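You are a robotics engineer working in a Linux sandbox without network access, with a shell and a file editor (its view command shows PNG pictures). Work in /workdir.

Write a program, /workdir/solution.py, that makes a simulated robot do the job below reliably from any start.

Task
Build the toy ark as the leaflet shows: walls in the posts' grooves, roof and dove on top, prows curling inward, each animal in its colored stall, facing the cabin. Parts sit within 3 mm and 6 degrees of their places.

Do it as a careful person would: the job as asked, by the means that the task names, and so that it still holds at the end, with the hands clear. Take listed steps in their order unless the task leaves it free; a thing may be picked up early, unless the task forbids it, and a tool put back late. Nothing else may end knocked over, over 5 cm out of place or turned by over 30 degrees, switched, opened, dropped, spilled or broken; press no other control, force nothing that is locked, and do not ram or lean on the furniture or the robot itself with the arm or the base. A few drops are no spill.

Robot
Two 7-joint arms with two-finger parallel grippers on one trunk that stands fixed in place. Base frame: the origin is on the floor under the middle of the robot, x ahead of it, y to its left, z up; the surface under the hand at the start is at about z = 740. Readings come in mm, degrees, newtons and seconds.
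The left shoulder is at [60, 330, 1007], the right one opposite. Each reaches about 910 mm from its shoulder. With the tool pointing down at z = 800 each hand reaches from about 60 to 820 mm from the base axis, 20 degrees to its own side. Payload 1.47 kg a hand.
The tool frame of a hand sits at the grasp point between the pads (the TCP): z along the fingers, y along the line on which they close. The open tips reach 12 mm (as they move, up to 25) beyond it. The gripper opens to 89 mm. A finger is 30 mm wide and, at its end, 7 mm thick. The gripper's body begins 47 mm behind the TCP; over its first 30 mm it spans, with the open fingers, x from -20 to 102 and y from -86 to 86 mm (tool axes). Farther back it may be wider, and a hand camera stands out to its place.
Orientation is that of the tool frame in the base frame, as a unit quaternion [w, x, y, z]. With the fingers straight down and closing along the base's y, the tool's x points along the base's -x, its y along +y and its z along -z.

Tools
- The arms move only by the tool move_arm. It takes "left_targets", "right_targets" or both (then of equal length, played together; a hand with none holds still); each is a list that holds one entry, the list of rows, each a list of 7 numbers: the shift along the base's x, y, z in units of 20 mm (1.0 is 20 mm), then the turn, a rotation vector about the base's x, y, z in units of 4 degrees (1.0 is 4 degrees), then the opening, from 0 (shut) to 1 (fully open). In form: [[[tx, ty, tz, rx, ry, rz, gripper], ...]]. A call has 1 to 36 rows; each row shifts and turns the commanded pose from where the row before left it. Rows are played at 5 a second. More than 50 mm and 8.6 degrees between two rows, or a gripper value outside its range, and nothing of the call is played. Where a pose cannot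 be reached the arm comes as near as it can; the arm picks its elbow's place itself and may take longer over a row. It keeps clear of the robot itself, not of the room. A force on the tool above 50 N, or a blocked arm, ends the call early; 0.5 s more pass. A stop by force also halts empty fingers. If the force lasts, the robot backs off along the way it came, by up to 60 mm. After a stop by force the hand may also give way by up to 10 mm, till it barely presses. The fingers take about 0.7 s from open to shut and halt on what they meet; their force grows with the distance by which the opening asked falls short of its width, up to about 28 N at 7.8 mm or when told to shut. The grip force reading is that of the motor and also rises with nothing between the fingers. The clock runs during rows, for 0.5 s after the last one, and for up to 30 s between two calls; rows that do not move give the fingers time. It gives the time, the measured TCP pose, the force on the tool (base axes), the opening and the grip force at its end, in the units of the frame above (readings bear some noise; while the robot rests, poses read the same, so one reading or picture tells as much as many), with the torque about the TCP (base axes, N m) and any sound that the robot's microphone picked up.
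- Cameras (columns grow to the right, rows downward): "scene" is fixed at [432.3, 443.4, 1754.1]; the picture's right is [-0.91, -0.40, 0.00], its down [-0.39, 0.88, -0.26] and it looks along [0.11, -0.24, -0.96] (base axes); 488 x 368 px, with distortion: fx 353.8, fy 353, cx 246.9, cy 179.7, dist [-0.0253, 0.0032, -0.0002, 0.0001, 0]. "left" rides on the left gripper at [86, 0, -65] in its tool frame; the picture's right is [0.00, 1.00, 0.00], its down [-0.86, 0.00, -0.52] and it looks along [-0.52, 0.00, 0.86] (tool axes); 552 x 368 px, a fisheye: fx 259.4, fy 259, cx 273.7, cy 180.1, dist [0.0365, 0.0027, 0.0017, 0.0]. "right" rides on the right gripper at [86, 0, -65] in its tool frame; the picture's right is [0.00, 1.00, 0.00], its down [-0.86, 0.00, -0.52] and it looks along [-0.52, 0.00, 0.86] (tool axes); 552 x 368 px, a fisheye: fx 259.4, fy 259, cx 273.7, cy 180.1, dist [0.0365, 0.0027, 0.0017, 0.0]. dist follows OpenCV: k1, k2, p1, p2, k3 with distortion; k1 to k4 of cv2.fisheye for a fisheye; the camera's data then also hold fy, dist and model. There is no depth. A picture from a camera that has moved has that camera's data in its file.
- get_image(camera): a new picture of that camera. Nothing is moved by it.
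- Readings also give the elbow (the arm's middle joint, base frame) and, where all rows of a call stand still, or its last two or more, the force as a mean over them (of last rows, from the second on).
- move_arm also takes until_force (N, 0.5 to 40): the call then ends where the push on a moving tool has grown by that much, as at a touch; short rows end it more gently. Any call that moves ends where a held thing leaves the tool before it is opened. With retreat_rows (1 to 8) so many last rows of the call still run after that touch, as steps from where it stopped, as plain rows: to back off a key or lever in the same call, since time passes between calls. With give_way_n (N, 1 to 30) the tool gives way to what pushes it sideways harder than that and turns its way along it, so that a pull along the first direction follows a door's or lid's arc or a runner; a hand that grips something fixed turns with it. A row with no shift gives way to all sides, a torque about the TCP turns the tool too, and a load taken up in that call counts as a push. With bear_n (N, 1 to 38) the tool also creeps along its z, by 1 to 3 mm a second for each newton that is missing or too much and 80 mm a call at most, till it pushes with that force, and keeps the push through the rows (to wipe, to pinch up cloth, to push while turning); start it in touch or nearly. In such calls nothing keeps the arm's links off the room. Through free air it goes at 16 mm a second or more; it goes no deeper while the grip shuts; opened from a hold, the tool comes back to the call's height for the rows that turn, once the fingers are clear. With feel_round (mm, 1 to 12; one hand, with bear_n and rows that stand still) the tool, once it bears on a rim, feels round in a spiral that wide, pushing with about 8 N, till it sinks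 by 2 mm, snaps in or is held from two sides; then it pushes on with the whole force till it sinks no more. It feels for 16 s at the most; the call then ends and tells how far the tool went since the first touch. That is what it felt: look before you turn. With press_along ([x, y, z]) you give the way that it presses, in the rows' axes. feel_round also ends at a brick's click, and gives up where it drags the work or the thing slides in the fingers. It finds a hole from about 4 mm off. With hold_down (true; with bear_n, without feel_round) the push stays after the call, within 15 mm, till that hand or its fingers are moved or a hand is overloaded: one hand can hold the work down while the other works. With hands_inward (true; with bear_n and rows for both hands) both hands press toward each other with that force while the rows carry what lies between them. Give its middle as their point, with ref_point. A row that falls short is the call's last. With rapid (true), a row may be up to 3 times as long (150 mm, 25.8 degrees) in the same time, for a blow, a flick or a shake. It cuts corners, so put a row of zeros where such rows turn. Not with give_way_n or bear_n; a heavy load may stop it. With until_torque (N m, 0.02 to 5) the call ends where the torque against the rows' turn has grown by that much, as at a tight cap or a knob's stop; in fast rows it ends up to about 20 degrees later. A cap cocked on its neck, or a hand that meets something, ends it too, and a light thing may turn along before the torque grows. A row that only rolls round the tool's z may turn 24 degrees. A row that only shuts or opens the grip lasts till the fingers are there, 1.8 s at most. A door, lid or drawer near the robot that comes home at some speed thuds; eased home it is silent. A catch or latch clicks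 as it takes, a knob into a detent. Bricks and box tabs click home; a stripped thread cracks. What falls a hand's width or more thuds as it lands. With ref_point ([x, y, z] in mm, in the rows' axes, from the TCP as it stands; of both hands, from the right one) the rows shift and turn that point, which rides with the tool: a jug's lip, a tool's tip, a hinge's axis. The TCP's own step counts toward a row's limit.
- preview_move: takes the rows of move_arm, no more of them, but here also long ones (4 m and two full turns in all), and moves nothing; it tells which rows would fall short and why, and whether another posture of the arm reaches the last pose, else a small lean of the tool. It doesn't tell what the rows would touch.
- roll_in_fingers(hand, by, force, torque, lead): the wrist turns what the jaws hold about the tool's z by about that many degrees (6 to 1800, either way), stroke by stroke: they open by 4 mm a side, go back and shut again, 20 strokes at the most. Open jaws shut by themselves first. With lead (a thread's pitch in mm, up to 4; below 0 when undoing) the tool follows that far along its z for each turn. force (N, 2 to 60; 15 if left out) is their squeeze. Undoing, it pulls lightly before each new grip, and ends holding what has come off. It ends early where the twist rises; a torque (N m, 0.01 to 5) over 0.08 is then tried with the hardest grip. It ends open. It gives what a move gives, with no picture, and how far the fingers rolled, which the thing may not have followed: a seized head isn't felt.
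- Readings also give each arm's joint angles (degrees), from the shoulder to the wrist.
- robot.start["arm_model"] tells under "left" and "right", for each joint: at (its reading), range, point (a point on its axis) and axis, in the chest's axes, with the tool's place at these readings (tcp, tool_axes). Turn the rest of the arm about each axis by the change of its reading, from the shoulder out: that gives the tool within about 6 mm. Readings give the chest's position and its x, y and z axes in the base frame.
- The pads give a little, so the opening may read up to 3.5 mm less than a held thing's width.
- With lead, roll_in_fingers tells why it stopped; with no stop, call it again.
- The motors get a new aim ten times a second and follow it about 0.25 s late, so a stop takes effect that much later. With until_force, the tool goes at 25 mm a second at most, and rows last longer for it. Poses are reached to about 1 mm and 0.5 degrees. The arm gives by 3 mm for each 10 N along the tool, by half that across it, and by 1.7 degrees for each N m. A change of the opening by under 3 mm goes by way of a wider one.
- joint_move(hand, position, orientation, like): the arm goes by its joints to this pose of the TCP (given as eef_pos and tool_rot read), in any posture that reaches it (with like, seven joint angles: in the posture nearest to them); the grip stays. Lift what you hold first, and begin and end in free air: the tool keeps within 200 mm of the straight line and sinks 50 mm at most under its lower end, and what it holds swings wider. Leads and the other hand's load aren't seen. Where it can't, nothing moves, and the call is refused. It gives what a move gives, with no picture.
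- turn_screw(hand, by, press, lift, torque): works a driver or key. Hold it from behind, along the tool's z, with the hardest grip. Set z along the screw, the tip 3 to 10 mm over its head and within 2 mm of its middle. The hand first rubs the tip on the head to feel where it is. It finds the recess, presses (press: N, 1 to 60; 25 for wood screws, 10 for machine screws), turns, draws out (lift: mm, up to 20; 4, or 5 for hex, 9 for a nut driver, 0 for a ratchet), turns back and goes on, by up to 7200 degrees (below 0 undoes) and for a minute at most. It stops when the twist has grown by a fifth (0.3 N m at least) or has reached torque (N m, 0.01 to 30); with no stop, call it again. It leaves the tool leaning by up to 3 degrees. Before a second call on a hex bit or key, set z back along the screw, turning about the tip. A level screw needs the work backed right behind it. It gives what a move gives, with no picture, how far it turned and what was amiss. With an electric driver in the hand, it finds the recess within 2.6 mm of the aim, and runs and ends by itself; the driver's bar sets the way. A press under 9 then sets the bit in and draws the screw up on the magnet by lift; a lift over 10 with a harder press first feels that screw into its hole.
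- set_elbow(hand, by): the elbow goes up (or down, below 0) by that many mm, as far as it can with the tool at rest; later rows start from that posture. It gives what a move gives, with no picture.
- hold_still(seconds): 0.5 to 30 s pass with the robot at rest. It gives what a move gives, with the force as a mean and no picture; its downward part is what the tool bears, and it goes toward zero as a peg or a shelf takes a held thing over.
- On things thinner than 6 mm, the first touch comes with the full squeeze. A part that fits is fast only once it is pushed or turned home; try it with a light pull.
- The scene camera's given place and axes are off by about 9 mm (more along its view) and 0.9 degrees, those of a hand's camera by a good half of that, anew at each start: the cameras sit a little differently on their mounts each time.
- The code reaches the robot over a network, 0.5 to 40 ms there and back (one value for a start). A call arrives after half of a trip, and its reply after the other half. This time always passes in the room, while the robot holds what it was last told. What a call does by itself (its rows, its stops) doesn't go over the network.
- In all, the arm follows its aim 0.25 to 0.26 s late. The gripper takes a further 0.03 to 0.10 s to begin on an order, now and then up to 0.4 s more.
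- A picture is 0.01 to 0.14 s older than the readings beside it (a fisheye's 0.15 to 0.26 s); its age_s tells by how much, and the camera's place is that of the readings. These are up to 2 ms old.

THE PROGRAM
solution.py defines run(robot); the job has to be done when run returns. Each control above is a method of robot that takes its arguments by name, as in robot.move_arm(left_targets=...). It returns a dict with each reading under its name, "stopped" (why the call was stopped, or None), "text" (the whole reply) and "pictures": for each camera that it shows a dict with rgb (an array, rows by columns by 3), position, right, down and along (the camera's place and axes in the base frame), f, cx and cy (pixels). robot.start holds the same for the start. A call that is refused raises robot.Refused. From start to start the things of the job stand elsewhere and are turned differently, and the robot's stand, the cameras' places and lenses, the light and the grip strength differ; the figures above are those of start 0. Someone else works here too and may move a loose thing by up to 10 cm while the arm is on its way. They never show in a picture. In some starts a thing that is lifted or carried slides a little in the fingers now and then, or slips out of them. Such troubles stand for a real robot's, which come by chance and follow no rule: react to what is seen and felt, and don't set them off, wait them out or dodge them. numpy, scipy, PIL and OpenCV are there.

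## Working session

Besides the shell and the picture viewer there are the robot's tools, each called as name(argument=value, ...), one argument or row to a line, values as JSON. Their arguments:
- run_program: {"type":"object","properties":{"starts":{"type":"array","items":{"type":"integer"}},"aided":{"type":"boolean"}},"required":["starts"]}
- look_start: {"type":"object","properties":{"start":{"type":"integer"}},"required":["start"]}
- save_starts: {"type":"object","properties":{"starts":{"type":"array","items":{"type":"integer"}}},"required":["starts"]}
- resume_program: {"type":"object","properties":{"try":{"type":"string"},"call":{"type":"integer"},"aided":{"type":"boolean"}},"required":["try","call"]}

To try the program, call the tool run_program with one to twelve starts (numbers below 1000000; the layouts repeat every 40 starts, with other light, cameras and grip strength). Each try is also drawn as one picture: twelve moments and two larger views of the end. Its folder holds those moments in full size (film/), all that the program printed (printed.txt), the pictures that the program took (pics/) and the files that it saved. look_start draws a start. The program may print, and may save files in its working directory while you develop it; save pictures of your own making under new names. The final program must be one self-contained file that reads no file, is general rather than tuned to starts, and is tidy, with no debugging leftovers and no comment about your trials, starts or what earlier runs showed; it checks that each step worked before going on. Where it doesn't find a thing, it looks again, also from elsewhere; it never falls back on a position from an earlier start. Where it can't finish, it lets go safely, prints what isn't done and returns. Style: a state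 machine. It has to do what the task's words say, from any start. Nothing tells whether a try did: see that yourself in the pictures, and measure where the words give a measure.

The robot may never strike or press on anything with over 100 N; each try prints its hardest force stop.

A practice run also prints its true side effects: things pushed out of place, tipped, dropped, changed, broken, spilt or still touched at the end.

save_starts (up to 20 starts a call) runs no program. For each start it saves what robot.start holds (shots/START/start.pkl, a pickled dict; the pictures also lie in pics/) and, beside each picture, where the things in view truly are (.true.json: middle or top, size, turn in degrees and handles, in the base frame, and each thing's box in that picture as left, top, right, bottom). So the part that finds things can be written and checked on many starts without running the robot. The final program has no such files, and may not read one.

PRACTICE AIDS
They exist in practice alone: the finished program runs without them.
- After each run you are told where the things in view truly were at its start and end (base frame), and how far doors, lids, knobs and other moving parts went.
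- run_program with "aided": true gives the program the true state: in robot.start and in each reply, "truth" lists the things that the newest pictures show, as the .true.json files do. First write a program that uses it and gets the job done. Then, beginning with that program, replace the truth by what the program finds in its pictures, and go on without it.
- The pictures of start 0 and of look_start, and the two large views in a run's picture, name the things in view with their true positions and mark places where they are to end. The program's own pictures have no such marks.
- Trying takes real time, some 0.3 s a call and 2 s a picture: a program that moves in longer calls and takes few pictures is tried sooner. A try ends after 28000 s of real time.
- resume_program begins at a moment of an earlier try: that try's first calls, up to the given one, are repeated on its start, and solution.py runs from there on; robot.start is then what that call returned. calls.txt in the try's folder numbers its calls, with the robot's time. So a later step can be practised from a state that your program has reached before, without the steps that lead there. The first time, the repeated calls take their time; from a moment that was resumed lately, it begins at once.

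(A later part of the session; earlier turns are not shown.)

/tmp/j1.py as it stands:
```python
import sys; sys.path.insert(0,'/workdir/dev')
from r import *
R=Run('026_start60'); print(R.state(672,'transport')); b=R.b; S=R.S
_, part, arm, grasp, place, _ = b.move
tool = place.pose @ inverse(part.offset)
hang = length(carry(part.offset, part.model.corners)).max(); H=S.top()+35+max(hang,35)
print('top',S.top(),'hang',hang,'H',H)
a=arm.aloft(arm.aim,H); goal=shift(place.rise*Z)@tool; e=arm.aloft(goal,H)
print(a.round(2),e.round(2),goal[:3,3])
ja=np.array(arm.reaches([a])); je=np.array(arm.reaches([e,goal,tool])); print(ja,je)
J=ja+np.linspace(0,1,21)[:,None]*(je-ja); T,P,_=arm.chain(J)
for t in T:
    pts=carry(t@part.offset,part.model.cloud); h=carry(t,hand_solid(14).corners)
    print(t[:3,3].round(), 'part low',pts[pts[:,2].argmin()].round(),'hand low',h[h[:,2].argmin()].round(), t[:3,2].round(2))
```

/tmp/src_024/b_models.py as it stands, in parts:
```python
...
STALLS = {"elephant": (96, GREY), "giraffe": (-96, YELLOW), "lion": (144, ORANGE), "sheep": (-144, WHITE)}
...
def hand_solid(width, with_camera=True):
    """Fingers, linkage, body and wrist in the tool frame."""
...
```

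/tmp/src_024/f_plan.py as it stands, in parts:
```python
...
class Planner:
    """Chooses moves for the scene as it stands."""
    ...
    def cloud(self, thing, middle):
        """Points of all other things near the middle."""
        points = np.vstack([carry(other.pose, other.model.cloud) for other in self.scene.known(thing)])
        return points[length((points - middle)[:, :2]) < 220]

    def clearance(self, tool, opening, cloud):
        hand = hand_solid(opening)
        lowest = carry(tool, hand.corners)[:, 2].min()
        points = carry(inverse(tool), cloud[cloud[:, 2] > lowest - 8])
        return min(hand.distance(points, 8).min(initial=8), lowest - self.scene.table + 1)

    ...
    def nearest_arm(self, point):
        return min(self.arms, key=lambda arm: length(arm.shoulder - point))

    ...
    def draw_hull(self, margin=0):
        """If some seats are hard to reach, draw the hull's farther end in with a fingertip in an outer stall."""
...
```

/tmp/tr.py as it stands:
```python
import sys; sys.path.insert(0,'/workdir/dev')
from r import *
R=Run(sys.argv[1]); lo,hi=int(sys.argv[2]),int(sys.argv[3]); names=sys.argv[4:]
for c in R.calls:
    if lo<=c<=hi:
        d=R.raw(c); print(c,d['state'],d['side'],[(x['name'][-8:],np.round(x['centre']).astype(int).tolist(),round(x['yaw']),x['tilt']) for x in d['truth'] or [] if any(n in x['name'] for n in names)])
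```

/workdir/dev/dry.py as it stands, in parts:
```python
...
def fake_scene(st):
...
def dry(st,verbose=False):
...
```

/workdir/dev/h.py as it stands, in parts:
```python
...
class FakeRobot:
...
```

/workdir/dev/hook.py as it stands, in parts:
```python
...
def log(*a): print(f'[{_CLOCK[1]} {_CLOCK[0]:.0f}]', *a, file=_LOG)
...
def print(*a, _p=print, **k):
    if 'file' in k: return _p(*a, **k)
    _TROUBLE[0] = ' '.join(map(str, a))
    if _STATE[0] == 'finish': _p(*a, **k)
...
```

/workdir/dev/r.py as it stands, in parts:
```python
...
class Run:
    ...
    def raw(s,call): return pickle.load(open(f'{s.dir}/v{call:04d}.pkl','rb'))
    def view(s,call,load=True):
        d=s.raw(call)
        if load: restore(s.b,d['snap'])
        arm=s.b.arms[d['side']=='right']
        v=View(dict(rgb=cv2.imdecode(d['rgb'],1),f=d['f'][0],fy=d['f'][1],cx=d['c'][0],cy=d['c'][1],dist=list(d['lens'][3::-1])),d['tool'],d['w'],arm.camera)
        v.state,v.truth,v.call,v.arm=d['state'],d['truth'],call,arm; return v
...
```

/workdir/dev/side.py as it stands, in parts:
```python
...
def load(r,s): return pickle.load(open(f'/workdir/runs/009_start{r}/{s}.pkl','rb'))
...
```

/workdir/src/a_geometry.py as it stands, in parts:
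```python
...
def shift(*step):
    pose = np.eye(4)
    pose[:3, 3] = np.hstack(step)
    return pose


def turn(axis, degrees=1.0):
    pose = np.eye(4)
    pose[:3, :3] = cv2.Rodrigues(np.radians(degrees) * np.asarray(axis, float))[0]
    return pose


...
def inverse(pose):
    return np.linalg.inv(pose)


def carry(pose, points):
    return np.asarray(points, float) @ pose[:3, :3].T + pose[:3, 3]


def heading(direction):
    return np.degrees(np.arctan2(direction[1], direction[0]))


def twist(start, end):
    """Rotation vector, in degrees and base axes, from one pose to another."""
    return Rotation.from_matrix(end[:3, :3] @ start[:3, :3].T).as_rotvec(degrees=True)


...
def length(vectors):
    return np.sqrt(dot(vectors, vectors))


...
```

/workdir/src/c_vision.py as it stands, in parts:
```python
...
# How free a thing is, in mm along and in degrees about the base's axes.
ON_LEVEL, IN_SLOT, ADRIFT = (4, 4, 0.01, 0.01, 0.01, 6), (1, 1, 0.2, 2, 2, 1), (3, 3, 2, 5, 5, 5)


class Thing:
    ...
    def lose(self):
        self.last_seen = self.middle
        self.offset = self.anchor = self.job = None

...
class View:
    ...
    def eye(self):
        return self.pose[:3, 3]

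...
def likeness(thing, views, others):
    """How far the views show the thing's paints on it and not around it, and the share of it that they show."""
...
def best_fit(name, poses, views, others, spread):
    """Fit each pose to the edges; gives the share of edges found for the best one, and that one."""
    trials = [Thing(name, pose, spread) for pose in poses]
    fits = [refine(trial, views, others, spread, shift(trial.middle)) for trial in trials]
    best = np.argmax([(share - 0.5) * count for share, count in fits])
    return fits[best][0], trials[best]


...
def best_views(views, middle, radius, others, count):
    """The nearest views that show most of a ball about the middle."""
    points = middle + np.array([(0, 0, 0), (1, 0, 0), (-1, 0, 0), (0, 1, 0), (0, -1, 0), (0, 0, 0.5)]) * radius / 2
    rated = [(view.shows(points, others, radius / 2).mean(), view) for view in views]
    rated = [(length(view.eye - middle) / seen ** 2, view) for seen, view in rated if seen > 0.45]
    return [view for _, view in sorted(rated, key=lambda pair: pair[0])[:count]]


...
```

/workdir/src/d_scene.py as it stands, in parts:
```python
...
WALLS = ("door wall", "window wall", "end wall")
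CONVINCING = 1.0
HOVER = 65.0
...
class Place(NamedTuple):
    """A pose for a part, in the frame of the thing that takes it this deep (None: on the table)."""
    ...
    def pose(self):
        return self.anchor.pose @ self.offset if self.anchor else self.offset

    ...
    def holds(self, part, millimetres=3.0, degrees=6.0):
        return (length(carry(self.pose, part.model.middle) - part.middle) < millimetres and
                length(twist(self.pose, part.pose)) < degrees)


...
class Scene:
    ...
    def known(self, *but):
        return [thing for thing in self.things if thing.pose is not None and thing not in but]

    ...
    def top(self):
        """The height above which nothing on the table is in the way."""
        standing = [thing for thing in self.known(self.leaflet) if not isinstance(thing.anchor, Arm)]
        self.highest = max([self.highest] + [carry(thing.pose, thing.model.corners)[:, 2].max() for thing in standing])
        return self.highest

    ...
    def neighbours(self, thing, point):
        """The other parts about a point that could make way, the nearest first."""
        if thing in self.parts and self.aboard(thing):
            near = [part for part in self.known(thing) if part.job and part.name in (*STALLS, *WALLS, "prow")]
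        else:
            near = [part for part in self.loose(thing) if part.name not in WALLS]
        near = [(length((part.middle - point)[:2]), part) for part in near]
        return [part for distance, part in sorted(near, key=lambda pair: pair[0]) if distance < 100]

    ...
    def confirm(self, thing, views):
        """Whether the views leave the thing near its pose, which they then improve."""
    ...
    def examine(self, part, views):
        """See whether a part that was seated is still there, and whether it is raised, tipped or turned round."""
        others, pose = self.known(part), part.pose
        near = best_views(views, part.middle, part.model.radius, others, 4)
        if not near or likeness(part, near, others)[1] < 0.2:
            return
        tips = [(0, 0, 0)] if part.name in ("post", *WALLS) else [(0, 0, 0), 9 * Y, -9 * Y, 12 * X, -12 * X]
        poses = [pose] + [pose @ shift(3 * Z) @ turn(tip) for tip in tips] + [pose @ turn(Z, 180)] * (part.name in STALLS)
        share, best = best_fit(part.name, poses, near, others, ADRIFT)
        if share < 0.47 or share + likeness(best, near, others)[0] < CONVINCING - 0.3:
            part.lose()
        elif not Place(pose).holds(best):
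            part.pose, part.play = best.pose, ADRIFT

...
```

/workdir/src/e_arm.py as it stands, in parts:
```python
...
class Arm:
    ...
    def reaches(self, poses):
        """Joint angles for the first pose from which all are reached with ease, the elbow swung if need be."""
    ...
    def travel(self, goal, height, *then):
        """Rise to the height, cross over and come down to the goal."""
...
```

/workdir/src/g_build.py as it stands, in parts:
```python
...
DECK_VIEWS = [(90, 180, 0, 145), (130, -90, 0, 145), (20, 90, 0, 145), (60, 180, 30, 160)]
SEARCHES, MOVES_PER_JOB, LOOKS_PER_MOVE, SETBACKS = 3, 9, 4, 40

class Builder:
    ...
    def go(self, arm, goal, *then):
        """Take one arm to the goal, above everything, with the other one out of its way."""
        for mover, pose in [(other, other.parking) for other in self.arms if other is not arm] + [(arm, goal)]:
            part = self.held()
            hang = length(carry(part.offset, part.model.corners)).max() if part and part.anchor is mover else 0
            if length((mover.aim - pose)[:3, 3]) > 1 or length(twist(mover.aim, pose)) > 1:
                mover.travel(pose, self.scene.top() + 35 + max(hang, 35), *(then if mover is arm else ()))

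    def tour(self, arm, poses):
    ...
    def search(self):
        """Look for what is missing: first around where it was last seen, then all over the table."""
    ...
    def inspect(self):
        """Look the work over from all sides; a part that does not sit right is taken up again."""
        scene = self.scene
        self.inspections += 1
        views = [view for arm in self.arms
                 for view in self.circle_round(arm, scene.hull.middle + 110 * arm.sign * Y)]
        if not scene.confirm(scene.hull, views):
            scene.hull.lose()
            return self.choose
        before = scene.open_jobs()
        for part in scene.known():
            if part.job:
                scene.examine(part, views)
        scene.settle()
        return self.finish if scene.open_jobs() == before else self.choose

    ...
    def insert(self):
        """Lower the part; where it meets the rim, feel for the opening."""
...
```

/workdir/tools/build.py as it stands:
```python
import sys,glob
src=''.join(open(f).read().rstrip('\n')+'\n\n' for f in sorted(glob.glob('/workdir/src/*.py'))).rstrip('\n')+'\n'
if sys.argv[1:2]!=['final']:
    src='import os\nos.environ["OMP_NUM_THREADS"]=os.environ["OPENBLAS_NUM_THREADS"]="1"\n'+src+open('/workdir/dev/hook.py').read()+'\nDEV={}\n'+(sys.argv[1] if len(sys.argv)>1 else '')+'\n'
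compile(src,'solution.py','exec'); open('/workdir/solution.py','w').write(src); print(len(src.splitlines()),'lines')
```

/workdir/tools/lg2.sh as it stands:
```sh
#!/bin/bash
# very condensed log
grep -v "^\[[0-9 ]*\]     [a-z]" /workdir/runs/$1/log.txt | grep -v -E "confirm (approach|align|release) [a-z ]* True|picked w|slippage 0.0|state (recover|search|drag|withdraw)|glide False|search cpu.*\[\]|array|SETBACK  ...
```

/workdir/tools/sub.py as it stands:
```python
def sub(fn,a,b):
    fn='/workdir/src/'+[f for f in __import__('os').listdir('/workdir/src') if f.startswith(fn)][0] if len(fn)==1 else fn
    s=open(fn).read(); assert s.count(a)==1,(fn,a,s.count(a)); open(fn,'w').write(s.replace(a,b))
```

```bash
cd /workdir; cat dev/dry.py; cat /tmp/dry_all.txt | cut -c1-170; ls runs | grep -E "start(31|71)$"
```

```text
exec(open('/workdir/dev/h.py').read())
if os.environ.get('HH'): HANDY_HULL=float(os.environ['HH'])
def fake_scene(st):
    if os.path.exists(f'/workdir/dev/scene{st}.pkl') and st not in(26,35):
        S,V=load_scene(st); S.map_table(V)
        if not S.missing(): return S
    S=Scene(); rng=np.random.default_rng(st)
    for t in truth_of(st):
        x=[x for x in S.missing() if x.name==t.name][0]; x.pose=t.pose
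    door=[x for x in S.parts if x.name=='door wall'][0]; pr=[x for x in S.parts if x.name=='prow']
    S.rack.pose=shift(door.pose[0,3],door.pose[1,3]+19,740); S.rack.model=MODELS['rack']
    S.holder.pose=shift((pr[0].pose[:2,3]+pr[1].pose[:2,3])/2,740)
    far=max([t.middle[0] for t in S.loose() if abs(t.middle[1]-S.hull.middle[1])<230]+[0])
    S.leaflet.pose=shift(max(S.hull.pose[0,3]+130,far+30),S.hull.pose[1,3],740)
    c=Layer.cells(); front=S.rack.pose[0,3]-265
    S.bare=np.minimum.reduce([c[:,0]-front,S.rack.pose[1,3]+100-c[:,1],c[:,1]-S.holder.pose[1,3]+70]).clip(0).reshape(Layer.SHAPE)
    for x in S.missing():
        while True:
            T=Thing(x.name,flat(rng.uniform(front+20,front+220),rng.uniform(S.holder.pose[1,3]-80,S.rack.pose[1,3]+40),740,rng.uniform(0,360)))
            if all(separation(T,o)>22 and length((T.middle-o.middle)[:2])>45 for o in S.known()) and (S.known()[0].model.distance(carry(inverse(S.hull.pose),T.middle[None]))>20) and all(o.model.distance(carry(inverse(o.pose),[T.pose[:3,3]+[0,0,12]]))[0]>20 for o in S.known()): break
        x.pose=T.pose
    return S
def topview(S,fn):
    im=np.dstack([(S.bare*3).clip(0,60)]*3).astype('u1'); im=cv2.resize(im,None,fx=5,fy=5,interpolation=0)
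    for t in S.known():
        for p in carry(t.pose,t.model.cloud): cv2.circle(im,tuple((p[:2]-Layer.CORNER).astype(int)[::-1].tolist()),1,COLS[t.model.paint].tolist())
    save(fn,im[::-1,::-1])
def why(S,arms,job):
    P=Planner(S,arms); print('WHY',job.name,desc(S.hull)); topview(S,'/workdir/view/a.png')
    for part in [p for p in S.loose() if p.name==job.name]:
        for seat in S.seats(job):
            st=Place(part.pose); sq=len(P.options(part,st,seat,True)[0])>0; G,c=P.options(part,st,seat,sq); a=P.rate(part,st,G); b=P.rate(part,seat,G)
            print(desc(part),'pick',np.isfinite(a).sum(1),a.min(1),'seat',np.isfinite(b).sum(1),b.min(1),'both',np.isfinite(c).sum(1),c.min(1))
            for r,k in list(zip(*np.unravel_index(np.argsort(c,None)[:4],c.shape))):
                if np.isfinite(c[r,k]):
                    for pl in (st,seat):
                        t=pl.pose@G[k].tool; J,ok=arms[r].posture([t,shift(0,0,pl.rise)@t],0); print('    ',r,c[r,k].round(1),t[:3,3],t[:3,2],J.round(0).tolist(),ok)
def dry(st,verbose=False):
    S=fake_scene(st)
    for p in S.parts: p.play=IN_SLOT if p.name in WALLS+('prow',) else ON_LEVEL
    arms=[Arm(FakeRobot(st),s) for s in('left','right')]; out=[]; t=time.process_time(); x0=S.hull.pose[0,3]; n=0
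    rng=np.random.default_rng(st+int(os.environ.get('SEED',0))); FALL=os.environ.get('FALL','').split(',')
    for job in JOBS:
        fell=False
        if job.name in FALL or FALL==['all']:
            T=[p for p in S.loose() if p.name==job.name][0]; R=T.model.rests; deck=os.environ.get('DECK'); old=T.pose
            for _ in range(3000):
                r=rng.integers(1,len(R)) if rng.random()<.3 and job.name not in WALLS else rng.integers(1,3 if job.name!='post' else 5)
                xy=carry(S.hull.pose,[rng.uniform(-170,170),rng.uniform(-55,55),DECK]) if deck else np.r_[rng.uniform(460,680),rng.uniform(-250,350),740]
                T.pose=flat(*xy,rng.uniform(0,360))@R[r]; pts=carry(T.pose,T.model.cloud)
                if deck and (abs((inverse(S.hull.pose)@np.r_[xy,1])[0])<60 and job.name!='post' or S.hull.model.distance(carry(inverse(S.hull.pose),xy[None]-3*Z))[0]>-2): continue
                if all(o.model.distance(carry(inverse(o.pose),pts+Z*.6),3).min()>(.3 if o is S.hull else 1) for o in S.known(T)): fell=True; break
            else: T.pose=old
            if fell: out.append(f'| {job.name} r{r} {xy[:2].round()}:')
        for k in range(16):
            if any(p.name in job.needs for p in S.loose()): out.append(f'SKIP:{job.name}'); break
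            m=Planner(S,arms).next_move(S.ready_jobs()[0] if job in S.open_jobs() and not any(o.startswith('FAIL') for o in out) else job)
            if os.environ.get('WHY') and (m is None or k==4 and job.name!="post"): why(S,arms,job); return
            if m is None: out.append(f'FAIL:{job.name}'); break
            T=m.thing; lean=lambda P:round(np.degrees(np.arccos(-(P@m.grasp.tool)[2,2].clip(-1,1))))
            if m.pull is not None:
                hook=(T.pose@m.grasp.tool@[0,0,25,1])[:3]-T.middle; tq=np.cross(hook,m.pull)[2]; c2=(120 if T.name=='hull' else 45)**2; e=tq/length(m.pull)
                f=(1-6/length(m.pull))/(1+e*e/c2); new=moved(T.pose,T.middle,[(*m.pull[:2]*f,np.degrees(tq*f/c2))])[0]
                out.append(f'draw-{T.name[0]}{m.arm.side[0]}{lean(T.pose)}'); T.pose=new; continue
            txt=f'{T.name[:3]}{m.arm.side[0].upper()}{lean(T.pose)}/{lean(m.place.pose)}({m.cost:.0f})'+('' if m.grasp.square else 'ROUGH')
            T.moves+=1; T.anchor=T.job=None; T.pose=m.place.pose; n+=1
            if not m.place.cost:
                S.settle()
                if verbose or fell or m.cost>6: out.append(txt)
                if T.job is job: break
                continue
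            out.append('>'+txt+('@slot' if m.place.anchor else '')+('' if T.pose[2,2]>.9 else '@lie'))
        else: out.append(f'LOOP:{job.name}')
    print(st,f'hull {x0:.0f}>{S.hull.pose[0,3]:.0f},{S.hull.pose[1,3]:.0f} n={n} {time.process_time()-t:.0f}s',' '.join(out),flush=True)
if __name__=='__main__':
    for st in map(int,sys.argv[1:]): dry(st,len(sys.argv)<4)
0 hull 717>699,163 n=20 36s draw-hl14 draw-hl14 rooL36/36(7)
1 hull 681>666,-45 n=21 29s >eleR0/0(6) draw-hr14
2 hull 699>694,-13 n=21 27s draw-hr14 >sheR0/0(7) proR45/45(8)
3 hull 728>659,-79 n=25 30s draw-hr14 draw-hl14 >girL0/0(7) draw-hr14 >sheR12/12(7) >sheR0/0(6) draw-hl14 draw-hr14 draw-hl14 >girR45/45(15)ROUGH >eleL24/24(8)
4 hull 717>669,-65 n=22 27s >girR0/0(7) draw-hr14 >sheL0/0(6) draw-hl14 draw-hl14 draw-hr14 draw-hl14
5 hull 679>679,11 n=21 24s >girR45/45(15) proR45/45(8)
6 hull 664>664,149 n=21 26s >girL24/24(9) rooR36/36(6)
7 hull 694>678,-44 n=20 30s draw-hl14 draw-hr14 draw-hl14 draw-rr30
8 hull 717>699,-4 n=24 47s draw-hl14 >eleL0/0(6) draw-hr14 >lioR12/12(7) draw-hl14 >girL36/36(12) >proR0/0(11) draw-rr15
9 hull 683>683,46 n=20 29s proL45/45(8) draw-rr42
10 hull 675>675,-50 n=20 32s 
11 hull 728>698,22 n=23 34s >girR0/0(7) draw-hl14 draw-hr14 draw-hl14 >sheR36/36(12)ROUGH >girR0/0(8) girR36/36(7) proL37/36(6) rooR54/54(10)
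12 hull 717>699,140 n=21 35s draw-hr14 draw-hl14 draw-hr14 rooR36/36(7) >dovR36/36(12)@slot
13 hull 675>675,150 n=20 37s rooR36/36(7)
14 hull 722>702,69 n=24 43s >eleR0/0(6) >eleL12/12(6) draw-hr14 draw-hl14 >girR0/0(8) >proR0/0(10)@slot rooR36/36(8)
15 hull 715>698,157 n=21 36s draw-hl14 draw-hl14 >rooR0/0(9)
16 hull 661>661,136 n=20 37s 
17 hull 766>693,-13 n=20 41s draw-hl14 draw-hr14 draw-hl14 draw-hr14 draw-hl14 draw-hr14 winL45/45(6) proR45/45(8) draw-rr30
18 hull 666>666,55 n=21 48s >dovR0/0(9)@slot
19 hull 676>676,-28 n=20 37s winL45/45(7)
20 hull 722>700,169 n=22 39s draw-hl14 >lioL0/0(6) draw-hl14 draw-hl14 rooR54/54(10) >dovR0/0(9)@slot
21 hull 711>696,33 n=22 35s >girR0/0(7) draw-hr14 draw-hl14 >sheR0/0(7) proL45/45(9)
22 hull 743>685,-29 n=21 41s draw-hl14 draw-hl14 draw-hr14 draw-hl14 draw-hr14 draw-hl14 >lioR0/0(7) dovR54/36(15)ROUGH
23 hull 681>681,-28 n=20 33s 
24 hull 716>682,-37 n=21 29s >eleR0/0(6) draw-hr14 draw-hl14 draw-hr14 draw-hl14
25 hull 707>687,-33 n=21 26s >eleL0/0(6) draw-hl14 draw-hr14 draw-hl14
26 hull 684>684,38 n=21 25s >sheL12/12(8) draw-rr30
27 hull 688>688,2 n=20 27s proR45/45(9)
28 hull 676>676,-6 n=20 31s 
29 hull 690>690,71 n=20 29s rooR36/36(6)
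30 hull 677>662,98 n=20 24s draw-hl14
31 hull 716>716,14 n=19 32s >sheR24/24(8) FAIL:window wall girR36/36(8) >proR12/12(11)@slot SKIP:roof SKIP:dove
32 hull 690>690,41 n=22 32s >lioR12/12(7) >sheR0/0(7)
33 hull 704>699,44 n=20 30s draw-hr14 proL45/45(9)
34 hull 673>673,45 n=21 30s >sheR24/24(7) proL45/45(8)
35 hull 664>664,-46 n=20 34s 
36 hull 703>679,-38 n=21 28s draw-hr14 draw-hl14 draw-hr14 draw-hl14 >sheR0/0(6)
37 hull 692>692,16 n=21 33s >proR0/0(10)@slot
38 hull 678>678,44 n=20 28s proL45/45(8)
39 hull 666>666,-55 n=23 31s >girR24/24(9) >sheL24/24(8) >sheR12/12(7)
023_start31
024_start31
```

```bash
cd /workdir; tools/lg2.sh 024_start31 140 | grep -E "=====|END" | head -12; cat > /tmp/w31.py <<'E'
import sys; sys.argv=['x']; __name__='x'
exec(open('/workdir/dev/dry.py').read())
S=fake_scene(31); arms=[Arm(FakeRobot(31),s) for s in('left','right')]
print(os.path.exists('/workdir/dev/scene31.pkl'))
for t in S.known(): print(t.name,t.pose[:3,3].round(),round(heading(t.pose[:3,0])))
P=Planner(S,arms)
_d=P.draw
def draw(thing,hooks,pull,goal):
    arm=P.nearest_arm((thing.pose@hooks[0].tool)[:3,3]); print('pull',pull,arm.side)
    for h in hooks:
        tools=[shift(s)@thing.pose@h.tool for s in (0*Z,pull,HOVER*Z)]
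        print(tools[0][:3,3].round(),arm.reaches(tools) is not None, min(P.clearance(t,h.opening,P.cloud(thing,tools[0][:3,3])) for t in tools[:2]))
    return _d(thing,hooks,pull,goal)
P.draw=draw
print(P.draw_hull())
E
python /tmp/w31.py
```

```text
[78 113] ===== right sheep [852.6 -208.4 739.6] yaw -164.8  cost 7.6 lean 24 24 -> [469. -30. 740.] STOP  tool [6. -0. 39.]
[102 181] ===== right post [512.7 267.5 739.6] yaw 15.8  cost 2.9 lean 24 24 -> [748. -44. 780.]  tool [-0. -5. 77.]
[169 293] ===== left post [751.3 93.8 799.4] yaw -39.0 up [-0.35 -0.92 0.16] cost 14.2 lean 42 45 -> [565. -30. 740.] STOP  tool [-16. -0. 8
[180 333] ===== right post [750. 93.4 799.1] yaw -40.4 up [-0.28 -0.94 0.18] cost 14.1 lean 33 54 -> [565. -30. 740.] STOP  tool [-17. -0. 8
[208 376] ===== left post [752. 27.8 785.5] yaw 44.2 up [-0.39 0.51 0.76] cost 8.0 lean 28 13 -> [565. -30. 740.] STOP  tool [-0. -12. 51.]
[219 412] ===== left post [752.1 27.9 785.4] yaw 44.5 up [-0.39 0.52 0.76] cost 2.4 lean 16 25 -> [748. -44. 780.]  tool [-0. -13. 64.]
[252 456] ===== left post [525.5 201.3 739.6] yaw 76.7  cost 3.0 lean 24 24 -> [748. -44. 780.]  tool [-0. -8. 77.]
[288 525] ===== left post [630. 22.7 749.6] yaw -104.5 up [-0.84 -0.55 0.] cost 13.5 lean 45 45 -> [460. -115. 740.] STOP  tool [-25. -0. 52
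[314 578] ===== left post [629.6 22.8 749.6] yaw -102.8 up [-0.83 -0.55 0.] cost 13.5 lean 45 45 -> [460. -115. 740.] STOP  tool [-25. -0. 5
[337 633] ===== left post [745.7 9.1 787.3] yaw -110.3 up [-0.09 0.64 0.76] cost 5.1 lean 52 12 -> [757. 66. 780.]  tool [-5. -0. 76.]
[370 683] ===== left post [461.3 -115.3 739.6] yaw -0.4  cost 2.8 lean 12 12 -> [757. 66. 780.]  tool [-5. -0. 86.]
[474 855] ===== left post [565.6 -34.4 739.6] yaw -0.1  cost 2.8 lean 12 12 -> [757. 66. 780.]  tool [-5. -0. 86.]
False
hull [716.  14. 740.] -95
leaflet [882.  14. 740.] 0
full rack [675. 315. 740.] 0
holder [ 545. -345.  740.] 0
post [457. 399. 740.] -90
post [512. 267. 740.] 16
post [495. 363. 740.] 23
post [525. 201. 740.] 76
door wall [675. 296. 746.] 0
window wall [675. 372. 746.] 0
end wall [675. 334. 746.] 0
end wall [675. 258. 746.] 0
elephant [ 440. -288.  740.] -8
elephant [490.  35. 740.] -6
giraffe [582. 148. 740.] 61
giraffe [ 571. -261.  740.] 153
lion [ 451. -203.  740.] 109
lion [434. 232. 740.] -37
sheep [512. 139. 740.] 112
sheep [ 853. -209.  740.] -165
prow [ 487. -345.  746.] -90
prow [ 603. -345.  746.] -90
roof [ 735. -341.  740.] -166
dove [ 569. -380.  740.] -114
pull [-40.1  -0.   -0. ] left
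[682. 162. 807.] True -2.076326047599376
[682. 162. 807.] True -2.0763260475993754
[679. 162. 802.] True -12.094383060131037
[679. 162. 802.] True -12.094383060131037
[677. 162. 797.] False -15.948198799018087
[677. 162. 797.] True -15.948198799018087
None
```

```bash
cd /workdir; cp -r src /tmp/src_026; cat tools/sub.py; cat > /tmp/e1.py <<'E'
exec(open('/workdir/tools/sub.py').read())
sub('d','if distance < 100]','if distance < 135]')
sub('d','''        tips = [(0, 0, 0)] if part.name in ("post", *WALLS) else [(0, 0, 0), 9 * Y, -9 * Y, 12 * X, -12 * X]
        poses = [pose] + [pose @ shift(3 * Z) @ turn(tip) for tip in tips] + [pose @ turn(Z, 180)] * (part.name in STALLS)
        share, best = best_fit(part.name, poses, near, others, ADRIFT)
        if share < 0.47 or share + likeness(best, near, others)[0] < CONVINCING - 0.3:
            part.lose()
        elif not Place(pose).holds(best):
''','''        raised = [pose @ shift(3 * Z) @ turn(tip) for tip in (0 * Y, 9 * Y, -9 * Y, 12 * X, -12 * X)]
        turned = [pose @ turn(Z, 180)] if part.name in STALLS else []
        share, best = best_fit(part.name, [pose, *raised, *turned], near, others, ADRIFT)
        if share < 0.47 or share + likeness(best, near, others)[0] < CONVINCING - 0.3:
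            part.lose()
        elif not Place(pose).holds(best) and share > best_fit(part.name, [pose], near, others, SEATED)[0] + 0.08:
''')
sub('c','''ON_LEVEL, IN_SLOT, ADRIFT = (4, 4, 0.01, 0.01, 0.01, 6), (1, 1, 0.2, 2, 2, 1), (3, 3, 2, 5, 5, 5)
''','''ON_LEVEL, ADRIFT = (4, 4, 0.01, 0.01, 0.01, 6), (3, 3, 2, 5, 5, 5)
IN_SLOT, SEATED = (1, 1, 0.2, 2, 2, 1), (0.5, 0.5, 0.1, 0.3, 0.3, 0.5)
''')
sub('g','''            if part.job:
                scene.examine(part, views)''','''            if part.job and part.name not in ("post", *WALLS):
                scene.examine(part, views)''')
sub('g','''            hang = length(carry(part.offset, part.model.corners)).max() if part and part.anchor is mover else 0
            if length((mover.aim - pose)[:3, 3]) > 1 or length(twist(mover.aim, pose)) > 1:
                mover.travel(pose, self.scene.top() + 35 + max(hang, 35), *(then if mover is arm else ()))
''','''            hangs = [-(hand_solid(0).corners @ end[2, :3]).min() for end in (mover.aim, pose)]
            if part and part.anchor is mover:
                hangs.append(length(carry(part.offset, part.model.corners)).max())
            if length((mover.aim - pose)[:3, 3]) > 1 or length(twist(mover.aim, pose)) > 1:
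                mover.travel(pose, self.scene.top() + SAG + max(hangs), *(then if mover is arm else ()))
''')
sub('g','''SEARCHES, MOVES_PER_JOB''','''SAG = 58.0
SEARCHES, MOVES_PER_JOB''')
E
python /tmp/e1.py; python tools/build.py "DEV['until']=lambda b,n: _CLOCK[0]>2100"; cat > /tmp/i2.py <<'E'
import sys; sys.path.insert(0,'/workdir/dev')
from r import *
def first_inspection(name):
    R=Run(name); cs=[c for c in R.calls if R.raw(c)['state']=='inspect']
    if not cs: return None,None
    cs=[c for c in cs if c-cs[0]<60][:8]
    views=[R.view(c) for c in cs]; R.S.confirm(R.S.hull,views); return R,views
rng=np.random.default_rng(0); stat={}
for name in sys.argv[1:]:
    R,views=first_inspection(name); S=R.S; out=[]
    for part in S.known():
        if not part.job or part.name in ('post',*WALLS): continue
        pose=part.pose; others=S.known(part); near=best_views(views,part.middle,part.model.radius,others,4)
        s0=best_fit(part.name,[pose],near,others,SEATED)[0]; s1=best_fit(part.name,[pose],near,others,ADRIFT)[0]
        stat.setdefault(part.name,[]).append((s0,s1-s0))
        state=(part.offset,part.anchor,part.job,part.play)
        for kind,D in (('ok',np.eye(4)),('z5',shift(-5*Z)),('tipx',inverse(shift(Z)@turn(10*X))),('tipy',inverse(shift(3*Z)@turn(9*Y)))):
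            if kind!='ok' and (part.name in('roof',) or rng.random()>.34): continue
            part.pose=p=pose@D; S.examine(part,views); flagged=part.pose is None or not np.allclose(part.pose,p)
            stat.setdefault((kind,),[]).append(flagged)
            if flagged!=(kind!='ok'): out.append(f'{part.name}:{kind}')
            part.offset,part.anchor,part.job,part.play=state
    print(name,out,flush=True)
for k,v in stat.items(): print(k,len(v),np.round(np.min(v,0)*1.,2),np.round(np.mean(v,0),2),np.round(np.max(v,0)*1.,2))
E
(python /tmp/i2.py 026_start{44,50,52,53,54,55} > /tmp/o1 &  python /tmp/i2.py 026_start{56,58,59,60,61,63} > /tmp/o2; wait); cat /tmp/o1 /tmp/o2; python dev/dry.py 31
```

```text
def sub(fn,a,b):
    fn='/workdir/src/'+[f for f in __import__('os').listdir('/workdir/src') if f.startswith(fn)][0] if len(fn)==1 else fn
    s=open(fn).read(); assert s.count(a)==1,(fn,a,s.count(a)); open(fn,'w').write(s.replace(a,b))
2095 lines
026_start44 []
026_start50 []
026_start52 []
026_start53 []
026_start54 []
026_start55 []
elephant 12 [ 0.61 -0.02] [0.68 0.05] [0.77 0.12]
('ok',) 72 0.0 0.0 0.0
('tipx',) 19 1.0 1.0 1.0
('tipy',) 23 1.0 1.0 1.0
('z5',) 17 1.0 1.0 1.0
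giraffe 12 [ 0.64 -0.  ] [0.72 0.03] [0.78 0.08]
lion 12 [ 0.61 -0.01] [0.66 0.05] [0.73 0.12]
sheep 12 [0.6  0.02] [0.7  0.05] [0.77 0.1 ]
prow 12 [ 0.72 -0.01] [0.8  0.02] [0.87 0.04]
roof 6 [ 0.67 -0.01] [0.71 0.03] [0.76 0.05]
dove 6 [0.69 0.  ] [0.73 0.04] [0.8  0.07]
026_start56 []
026_start58 []
026_start59 []
026_start60 ['giraffe:ok']
026_start61 []
026_start63 []
elephant 12 [0.54 0.01] [0.65 0.09] [0.73 0.19]
('ok',) 72 0.0 0.01 1.0
('tipx',) 19 1.0 1.0 1.0
('tipy',) 23 1.0 1.0 1.0
('z5',) 17 1.0 1.0 1.0
giraffe 12 [ 0.29 -0.01] [0.67 0.03] [0.79 0.15]
lion 12 [ 0.58 -0.  ] [0.63 0.05] [0.71 0.15]
sheep 12 [0.64 0.  ] [0.69 0.04] [0.74 0.11]
prow 12 [0.75 0.  ] [0.8  0.02] [0.85 0.04]
roof 6 [0.63 0.01] [0.67 0.03] [0.71 0.07]
dove 6 [ 0.67 -0.  ] [0.72 0.01] [0.74 0.03]
31 hull 716>697,14 n=23 31s >girL0/0(7) draw-hl14 draw-hr14 >sheR24/24(8) posL24/24(3) posL12/12(2) posL0/0(1) posL12/12(2) winL36/36(5) dooL0/0(1) endL12/12(3) endL12/12(2) eleR12/12(1) eleR0/0(1) girL0/0(2) girR24/24(7) lioR0/0(1) lioR0/0(1) sheL0/0(1) sheL0/0(1) proR0/0(1) >proR12/12(11)@slot proL24/24(3) rooR24/24(4) dovR36/36(4)
```

```bash
cd /workdir; cat src/a_geometry.py; cat tools/build.py; awk 'length>120{print FILENAME": "FNR": "length}' src/*.py; cat > /tmp/unused.py <<'E'
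import re,glob,ast,collections
s=''.join(open(f).read() for f in sorted(glob.glob('/workdir/src/*.py')))
t=ast.parse(s); names=collections.Counter(re.findall(r'[A-Za-z_]\w*',s))
defs=set()
for n in ast.walk(t):
    if isinstance(n,(ast.FunctionDef,ast.ClassDef)): defs.add(n.name)
    if isinstance(n,ast.Name) and isinstance(n.ctx,ast.Store): defs.add(n.id)
    if isinstance(n,ast.Attribute) and isinstance(n.ctx,ast.Store): defs.add(n.attr)
    if isinstance(n,ast.alias): defs.add(n.asname or n.name)
print([d for d in defs if names[d]<2])
for f in ast.walk(t):
    if isinstance(f,ast.FunctionDef):
        st={n.id for n in ast.walk(f) if isinstance(n,ast.Name) and isinstance(n.ctx,ast.Store)}|{a.arg for a in f.args.args}
        ld={n.id for n in ast.walk(f) if isinstance(n,ast.Name) and isinstance(n.ctx,ast.Load)}
        u=st-ld-{'_','self'}
        if u: print(f.name,u)
st={n.attr for n in ast.walk(t) if isinstance(n,ast.Attribute) and isinstance(n.ctx,ast.Store)}; ld={n.attr for n in ast.walk(t) if isinstance(n,ast.Attribute) and isinstance(n.ctx,ast.Load)}
print('attrs',st-ld)
E
python /tmp/unused.py
```

```text
import itertools
from collections import Counter
from functools import cached_property, lru_cache
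from typing import NamedTuple

import cv2
import numpy as np
from scipy.spatial import ConvexHull, cKDTree
from scipy.spatial.transform import Rotation

X, Y, Z = np.eye(3)


# ------------------------------------------------------------------ poses and solids

def shift(*step):
    pose = np.eye(4)
    pose[:3, 3] = np.hstack(step)
    return pose


def turn(axis, degrees=1.0):
    pose = np.eye(4)
    pose[:3, :3] = cv2.Rodrigues(np.radians(degrees) * np.asarray(axis, float))[0]
    return pose


def flat(x, y, z, yaw):
    return shift(x, y, z) @ turn(Z, yaw)


def inverse(pose):
    return np.linalg.inv(pose)


def carry(pose, points):
    return np.asarray(points, float) @ pose[:3, :3].T + pose[:3, 3]


def heading(direction):
    return np.degrees(np.arctan2(direction[1], direction[0]))


def twist(start, end):
    """Rotation vector, in degrees and base axes, from one pose to another."""
    return Rotation.from_matrix(end[:3, :3] @ start[:3, :3].T).as_rotvec(degrees=True)


def dot(first, second):
    return np.einsum("...i,...i", first, second)


def length(vectors):
    return np.sqrt(dot(vectors, vectors))


def unit(vectors):
    return vectors / (length(vectors)[..., None] + 1e-12)


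def oblong(x, y, long, wide):
    return [(x + a * long / 2, y + b * wide / 2) for a, b in ((-1, -1), (1, -1), (1, 1), (-1, 1))]


def circle(x, y, radius, corners=12):
    angles = np.arange(corners) * 2 * np.pi / corners
    return np.c_[x + radius * np.cos(angles), y + radius * np.sin(angles)]


class Prism:
    """A polygon, with holes if any, drawn out along one axis and painted in one colour."""

    def __init__(self, paint, axis, low, high, outline, holes=()):
        self.paint, self.low, self.high = paint, low, high
        self.axes = {"x": np.array([Y, Z, X]), "y": np.array([X, Z, Y]), "z": np.eye(3)}[axis]
        loops = []
        for index, loop in enumerate([outline, *holes]):
            loop = np.array(loop, float)
            anticlockwise = cv2.contourArea(loop.astype("f4"), oriented=True) > 0
            loops.append(loop if anticlockwise == (index == 0) else loop[::-1])
        self.corners = np.vstack(loops)
        self.sides = np.vstack([np.roll(loop, -1, 0) - loop for loop in loops])
        self.before = np.vstack([loop - np.roll(loop, 1, 0) for loop in loops])
        self.normals = unit(self.sides)[:, ::-1] * [1, -1]
        self.shares = self.sides / dot(self.sides, self.sides)[:, None]
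        self.bounds = np.array([[*self.corners.min(0), low], [*self.corners.max(0), high]])
        self.is_box = len(self.corners) == 4 and not self.sides.prod(1).any()

    def covers(self, points):
        across, up = points[:, 0] - self.corners[:, :1], points[:, 1] - self.corners[:, 1:]
        run, rise = self.sides.T[..., None]
        return np.logical_xor.reduce(((up < 0) != (up < rise)) & ((across * rise < up * run) == (rise > 0)))

    def distance(self, points):
        """Signed distance of points from the surface, below zero inside."""
        points = points @ self.axes.T
        offset = points[:, None, :2] - self.corners
        along = np.clip(dot(offset, self.shares), 0, 1)
        rim = length(offset - along[..., None] * self.sides).min(1) * np.where(self.covers(points), -1, 1)
        cap = np.maximum(self.low - points[:, 2], points[:, 2] - self.high)
        return np.hypot(np.maximum(rim, 0), np.maximum(cap, 0)) + np.minimum(np.maximum(rim, cap), 0)

    def range(self, eye, rays):
        """How far each ray goes before it meets the prism."""
        found, eye, rays = np.full(len(rays), np.inf), self.axes @ eye, self.axes @ rays.T + 1e-9
        first, second = (self.bounds - eye)[..., None] / rays
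        enter, leave = np.minimum(first, second).max(0), np.maximum(first, second).min(0)
        near = np.flatnonzero((enter <= leave) & (leave > 0))
        if self.is_box or not len(near):
            found[near] = enter[near]
            return found
        rays, offset = rays[:, near], eye[:2] - self.corners
        height = dot(offset, self.normals)
        front = height > 0
        reach = -height[front, None] / (self.normals[front] @ rays[:2])
        along = dot(offset, self.shares)[front, None] + reach * (self.shares[front] @ rays[:2])
        level = eye[2] + reach * rays[2]
        met = (reach > 0) & (along >= 0) & (along <= 1) & (level >= self.low) & (level <= self.high)
        found[near] = np.where(met, reach, np.inf).min(0, initial=np.inf)
        if not self.low <= eye[2] <= self.high:
            reach = (min(max(eye[2], self.low), self.high) - eye[2]) / rays[2]
            met = (reach > 0) & self.covers(eye + (reach * rays).T)
            found[near[met]] = reach[met]
        return found

    def edges(self, step):
        """Rows of point, direction and the normals of both faces, along all outward edges."""
        def spread(size):
            count = max(1, int(size / step + 0.43))
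            return (np.arange(count) + 0.5) / count

        rows = []
        for corner, side, before, normal in zip(self.corners, self.sides, self.before, self.normals):
            for part, (level, cap) in itertools.product(spread(length(side)), ((self.low, -Z), (self.high, Z))):
                rows.append([[*corner + part * side, level], [*unit(side), 0], [*normal, 0], cap])
            if unit(before) @ normal > 0.55:
                for part in spread(self.high - self.low):
                    level = self.low + part * (self.high - self.low)
                    rows.append([[*corner, level], Z, [*normal, 0], [*unit(before)[::-1] * [1, -1], 0]])
        return np.array(rows) @ self.axes

    def skin(self, step):
        """Rows of point and normal, spread over all faces."""
        def spread(low, high):
            count = max(1, round((high - low) / step))
            return low + (np.arange(count) + 0.5) * (high - low) / count

        grid = np.array(list(itertools.product(spread(*self.bounds[:, 0]), spread(*self.bounds[:, 1]))))
        rows = [[[*point, level], cap] for point in grid[self.covers(grid)]
                for level, cap in ((self.low, -Z), (self.high, Z))]
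        for corner, side, normal in zip(self.corners, self.sides, self.normals):
            rows += [[[*corner + along * unit(side), level], [*normal, 0]]
                     for along in spread(0, length(side)) for level in spread(self.low, self.high)]
        return np.array(rows) @ self.axes


def block(paint, x, y, z):
    return Prism(paint, "z", *z, oblong(np.mean(x), np.mean(y), x[1] - x[0], y[1] - y[0]))


class Solid:
    """Prisms that move as one."""

    def __init__(self, prisms):
        self.prisms = prisms
        self.corners = np.vstack([np.c_[prism.corners, np.full(len(prism.corners), level)] @ prism.axes
                                  for prism in prisms for level in (prism.low, prism.high)])
        self.bounds = np.array([self.corners.min(0), self.corners.max(0)])
        self.middle = self.bounds.mean(0)
        self.radius = length(self.bounds[1] - self.middle)

    def distance(self, points, limit=1e3):
        """Signed distance of points from the solid, no greater than the limit."""
        found = np.full(len(points), float(limit))
        for prism in self.prisms:
            low, high = prism.bounds @ prism.axes
            near = ((points > low - limit) & (points < high + limit)).all(1)
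            if near.any():
                found[near] = np.minimum(found[near], prism.distance(points[near]))
        return found

    def cast(self, pose, eye, rays):
        """How far rays from the eye go before they meet the solid at this pose."""
        ranges, offset = np.full(len(rays), np.inf), carry(pose, self.middle) - eye
        near = np.flatnonzero(offset @ offset - (rays @ offset) ** 2 < self.radius ** 2)
        if len(near):
            eye, rays = (eye - pose[:3, 3]) @ pose[:3, :3], rays[near] @ pose[:3, :3]
            ranges[near] = np.min([prism.range(eye, rays) for prism in self.prisms], 0)
        return ranges


class Model(Solid):
    """A solid with the sample points by which it is recognised, measured and avoided."""

    def __init__(self, name, prisms, step, turns=(180,)):
        super().__init__(prisms)
        self.name, self.turns = name, turns
        edges = np.vstack([prism.edges(step) for prism in prisms])
        outside = [self.distance(edges[:, 0] + 0.02 * (a * edges[:, 2] + b * edges[:, 3]), 1) > 0
                   for a, b in ((5, 5), (1, -1), (-1, 1))]
        self.edges = edges[np.all(outside, 0)]
        skins = [prism.skin(1.6 * step) for prism in prisms]
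        paints = np.concatenate([[prism.paint] * len(skin) for prism, skin in zip(prisms, skins)])
        skin = np.vstack(skins)
        bare = self.distance(skin[:, 0] + 0.02 * skin[:, 1], 1) > 0
        self.skin, self.skin_paints = skin[bare], paints[bare]
        self.cloud = np.vstack([self.edges[:, 0], self.skin[:, 0]])
        self.paint = np.bincount(self.skin_paints).argmax()

    @cached_property
    def probes(self):
        """A few skin samples with their paints, and weights by which small patches of paint count too."""
        chosen, weights = [], []
        for paint in np.unique(self.skin_paints):
            index = np.flatnonzero(self.skin_paints == paint)
            share = np.sqrt(len(index) / len(self.skin))
            index = np.random.default_rng(0).permutation(index)[:int(8 + 110 * share ** 2)]
            chosen += list(index)
            weights += [share / len(index)] * len(index)
        return self.skin[chosen], self.skin_paints[chosen], np.array(weights)

    @cached_property
    def mass_centre(self):
        grid = np.stack(np.meshgrid(*(np.linspace(*ends, 21)[1::2] for ends in self.bounds.T)), -1).reshape(-1, 3)
        return grid[self.distance(grid, 1) < 0].mean(0)

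    @cached_property
    def rests(self):
        """The poses in which it can stay on a level surface, its middle above the origin; upright first."""
        planes, downs = ConvexHull(self.corners).equations, [-Z]
        for plane in planes[np.argsort(-planes @ [*self.mass_centre, 1])]:
            foot = self.mass_centre - plane[:3] * (plane @ [*self.mass_centre, 1])
            steady = (planes @ [*foot, 1]).max() < 0.01 and plane[2] < 0.99
            if steady and max(plane[:3] @ down for down in downs) < 0.98:
                downs.append(plane[:3])
        rests = []
        for down in downs:
            axis = np.cross(down, -Z) if abs(down[2]) < 0.9999 else Y
            rest = turn(unit(axis), np.degrees(np.arccos(-down[2])))
            rests.append(shift(-carry(rest, self.middle)[:2], -carry(rest, self.corners)[:, 2].min()) @ rest)
        return rests

    def tipping(self, rest):
        """By how many degrees it can lean from that rest before it falls over."""
        corners, centre = carry(rest, self.corners), carry(rest, self.mass_centre)
        sides = ConvexHull(corners[corners[:, 2] < 0.5, :2], qhull_options="QJ").equations
        return np.degrees(np.arctan2(-(sides @ [*centre[:2], 1]).max(), centre[2]))

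import sys,glob
src=''.join(open(f).read().rstrip('\n')+'\n\n' for f in sorted(glob.glob('/workdir/src/*.py'))).rstrip('\n')+'\n'
if sys.argv[1:2]!=['final']:
    src='import os\nos.environ["OMP_NUM_THREADS"]=os.environ["OPENBLAS_NUM_THREADS"]="1"\n'+src+open('/workdir/dev/hook.py').read()+'\nDEV={}\n'+(sys.argv[1] if len(sys.argv)>1 else '')+'\n'
compile(src,'solution.py','exec'); open('/workdir/solution.py','w').write(src); print(len(src.splitlines()),'lines')
src/b_models.py: 124: 122
src/c_vision.py: 381: 129
src/d_scene.py: 265: 123
src/e_arm.py: 61: 123
src/f_plan.py: 115: 121
src/f_plan.py: 170: 125
src/f_plan.py: 188: 121
src/f_plan.py: 235: 127
src/f_plan.py: 257: 123
['force']
search_fixtures {'high'}
attrs {'merit', 'force'}
```

```bash
cd /workdir; grep -H "confirm approach.* False" runs/0{19,2}*/log.txt | sed -E 's/ +/ /g' | cut -c1-170 | tail -20; cat > /tmp/mv.py <<'E'
import sys,glob,pickle,os,numpy as np
sys.path.insert(0,'/workdir/dev')
from r import *
for d in sorted(glob.glob('/workdir/runs/02[3-6]_*')):
    if not os.path.exists(d+'/static.pkl'): continue
    st=pickle.load(open(d+'/static.pkl','rb'))['start']; seen={}
    for x in st.get('truth') or []: seen.setdefault(x['name'],[]).append((np.array(x['centre']),0))
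    out=[]; touched=set()
    cnt={'grooved post':4,'end wall':2,'curled prow':2}
    for f in sorted(glob.glob(d+'/v*.pkl')):
        v=pickle.load(open(f,'rb')); c=int(f[-8:-4])
        if v['state'] not in ('survey',): break
        for x in v['truth'] or []:
            L=seen.setdefault(x['name'],[]); p=np.array(x['centre'])
            if all(length(p-q)>8 for q,_ in L):
                L.append((p,c)); n=cnt.get(x['name'],2 if any(a in x['name'] for a in STALLS) else 1)
                if len(L)>n: out.append((x['name'],c,[(q.round().tolist(),k) for q,k in L]))
    if out: print(d[-12:],out)
print(sorted(seen))
E
python /tmp/mv.py
```

```text
runs/024_start0/log.txt:[183 311] confirm approach post False -0.34 [-0. 0. -0. 0. 0. -0.] TRUE [16.5 48.7 0.1] yaw 177 tilt 0
runs/024_start1/log.txt:[394 648] confirm approach sheep False 0.66 [0. 0. 0. 0. 0. 0.] TRUE [ 1.3 0.3 -0.1] yaw 0 tilt 0
runs/024_start6/log.txt:[317 548] confirm approach door wall False 0.31 [-0. 0. 0. 0. 0. 0.] 
['ark hull', 'ark roof', 'curled prow', 'door wall', 'end wall', 'grooved post', 'window wall', 'wooden dove', 'wooden giraffe', 'wooden sheep']
```

```bash
cd /workdir; cat > /tmp/mv2.py <<'E'
import re,glob,numpy as np
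n=0
for f in sorted(glob.glob('/workdir/runs/0[12]*/log.txt')):
    for l in open(f):
        m=re.search(r'confirm (approach|align|inspect) ([a-z ]+) (True|False) \S+ \[([^\]]*)\]',l)
        if m:
            n+=1; d=np.array(m[4].split(),float)
            if m[3]=='False' or np.hypot(*d[:2])>3.5: print(f[-22:-8],re.sub(' +',' ',l)[:150].strip())
print(n)
E
python /tmp/mv2.py | tail -40; grep -l "FOUND" runs/02[3-6]*/log.txt | wc -l; grep -h "missing \['" runs/02[3-6]*/log.txt | grep survey
```

```text
ns/019_start35 [280 456] confirm approach post True 1.72 [-0.19 -4.38 -0. -0. -0. 1.18]
uns/023_start5 [548 957] confirm align hull False 0.47 [ 0. -0. 0. 0. 0. -0.] TRUE [10.8 49. 0.1] yaw -8 tilt 0
uns/024_start0 [183 311] confirm approach post False -0.34 [-0. 0. -0. 0. 0. -0.] TRUE [16.5 48.7 0.1] yaw 177 tilt 0
uns/024_start1 [394 648] confirm approach sheep False 0.66 [0. 0. 0. 0. 0. 0.] TRUE [ 1.3 0.3 -0.1] yaw 0 tilt 0
ns/024_start31 [343 644] confirm approach post True 1.21 [-1.69 4.54 0.22 3.17 1.62 1.02] TRUE [ 7.1 18. -16.3] yaw 99 tilt 90
uns/024_start5 [354 592] confirm approach giraffe True 1.63 [ 4.25 -2.06 0. 0. 0. -7.13]
uns/024_start6 [317 548] confirm approach door wall False 0.31 [-0. 0. 0. 0. 0. 0.]
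ns/026_start60 [677 1136] confirm align hull False 0.20 [ 0. -0. 0. -0. -0. 0.] TRUE [-11.5 41.3 -0. ] yaw 3 tilt 0
1886
19
[78 107] survey cpu 63 missing ['sheep']
[78 108] survey cpu 57 missing ['sheep']
```

```bash
cd /workdir; grep -B4 "^\[548 957\]   confirm" runs/023_start5/log.txt | sed -E 's/ +/ /g' | cut -c1-200; python /tmp/tr.py 023_start5 530 560 giraffe hull post| cut -c1-330; sed -e "s/026_start60/023_start5/; s/R.state(672/R.state(int(sys.argv[1])/" /tmp/j1.py > /tmp/j2.py; ls runs/023_start5/s05[34]*transport*
```

```text
[532 925] confirm release prow True 1.56 [-0.14 0.12 -0.01 0.12 0.18 -0.02] TRUE [ 0.2 -0.3 0.8] yaw -1 tilt 0
[532 925] ===== left prow [ 486.7 -345.3 746. ] yaw -90.5 up [0. 0.01 1. ] cost 4.6 lean 36 36 -> [682. 193. 780.] tool [-2. -0. 70.]
[539 939] confirm approach prow True 1.95 [-0.18 0.03 0. 0.12 -0.42 0.15] TRUE [ 0.2 -0.6 0.6] yaw 0 tilt 0
[543 948] picked w 13.9 dev [-0.72 0. 1.15 -0. 0.04 0. ]
[548 957] confirm align hull False 0.47 [ 0. -0. 0. 0. 0. -0.] TRUE [10.8 49. 0.1] yaw -8 tilt 0
532 release right [('ark hull', [680, 11, 767], -91, 0), ('ved post', [717, 65, 823], -1, 0), ('ved post', [716, -44, 823], -90, 0), ('ved post', [645, 66, 823], 89, 0), ('ved post', [644, -44, 823], 179, 0), (' giraffe', [661, 106, 827], -90, 0)]
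539 approach left [('ark hull', [680, 11, 767], -91, 0), ('ved post', [717, 65, 823], -1, 0), ('ved post', [716, -44, 823], -90, 0), ('ved post', [645, 66, 823], 89, 0), ('ved post', [644, -44, 823], 179, 0), (' giraffe', [661, 106, 827], -90, 0)]
548 align left [('ark hull', [691, 60, 767], -98, 0), ('ved post', [734, 109, 823], -8, 0), ('ved post', [719, 0, 823], -98, 0), ('ved post', [663, 119, 823], 82, 0), ('ved post', [648, 10, 823], 172, 0), (' giraffe', [683, 157, 827], -98, 0)]
555 search left [('ark hull', [691, 60, 767], -98, 0), ('ved post', [734, 109, 823], -8, 0), ('ved post', [719, 0, 823], -98, 0), ('ved post', [663, 119, 823], 82, 0), ('ved post', [648, 10, 823], 172, 0), (' giraffe', [683, 157, 827], -98, 0)]
558 search left [('ark hull', [691, 60, 767], -98, 0), ('ved post', [734, 109, 823], -8, 0), ('ved post', [719, 0, 823], -98, 0), ('ved post', [663, 119, 823], 82, 0), ('ved post', [648, 10, 823], 172, 0), (' giraffe', [683, 157, 827], -98, 0)]
runs/023_start5/s0543_transport.pkl
```

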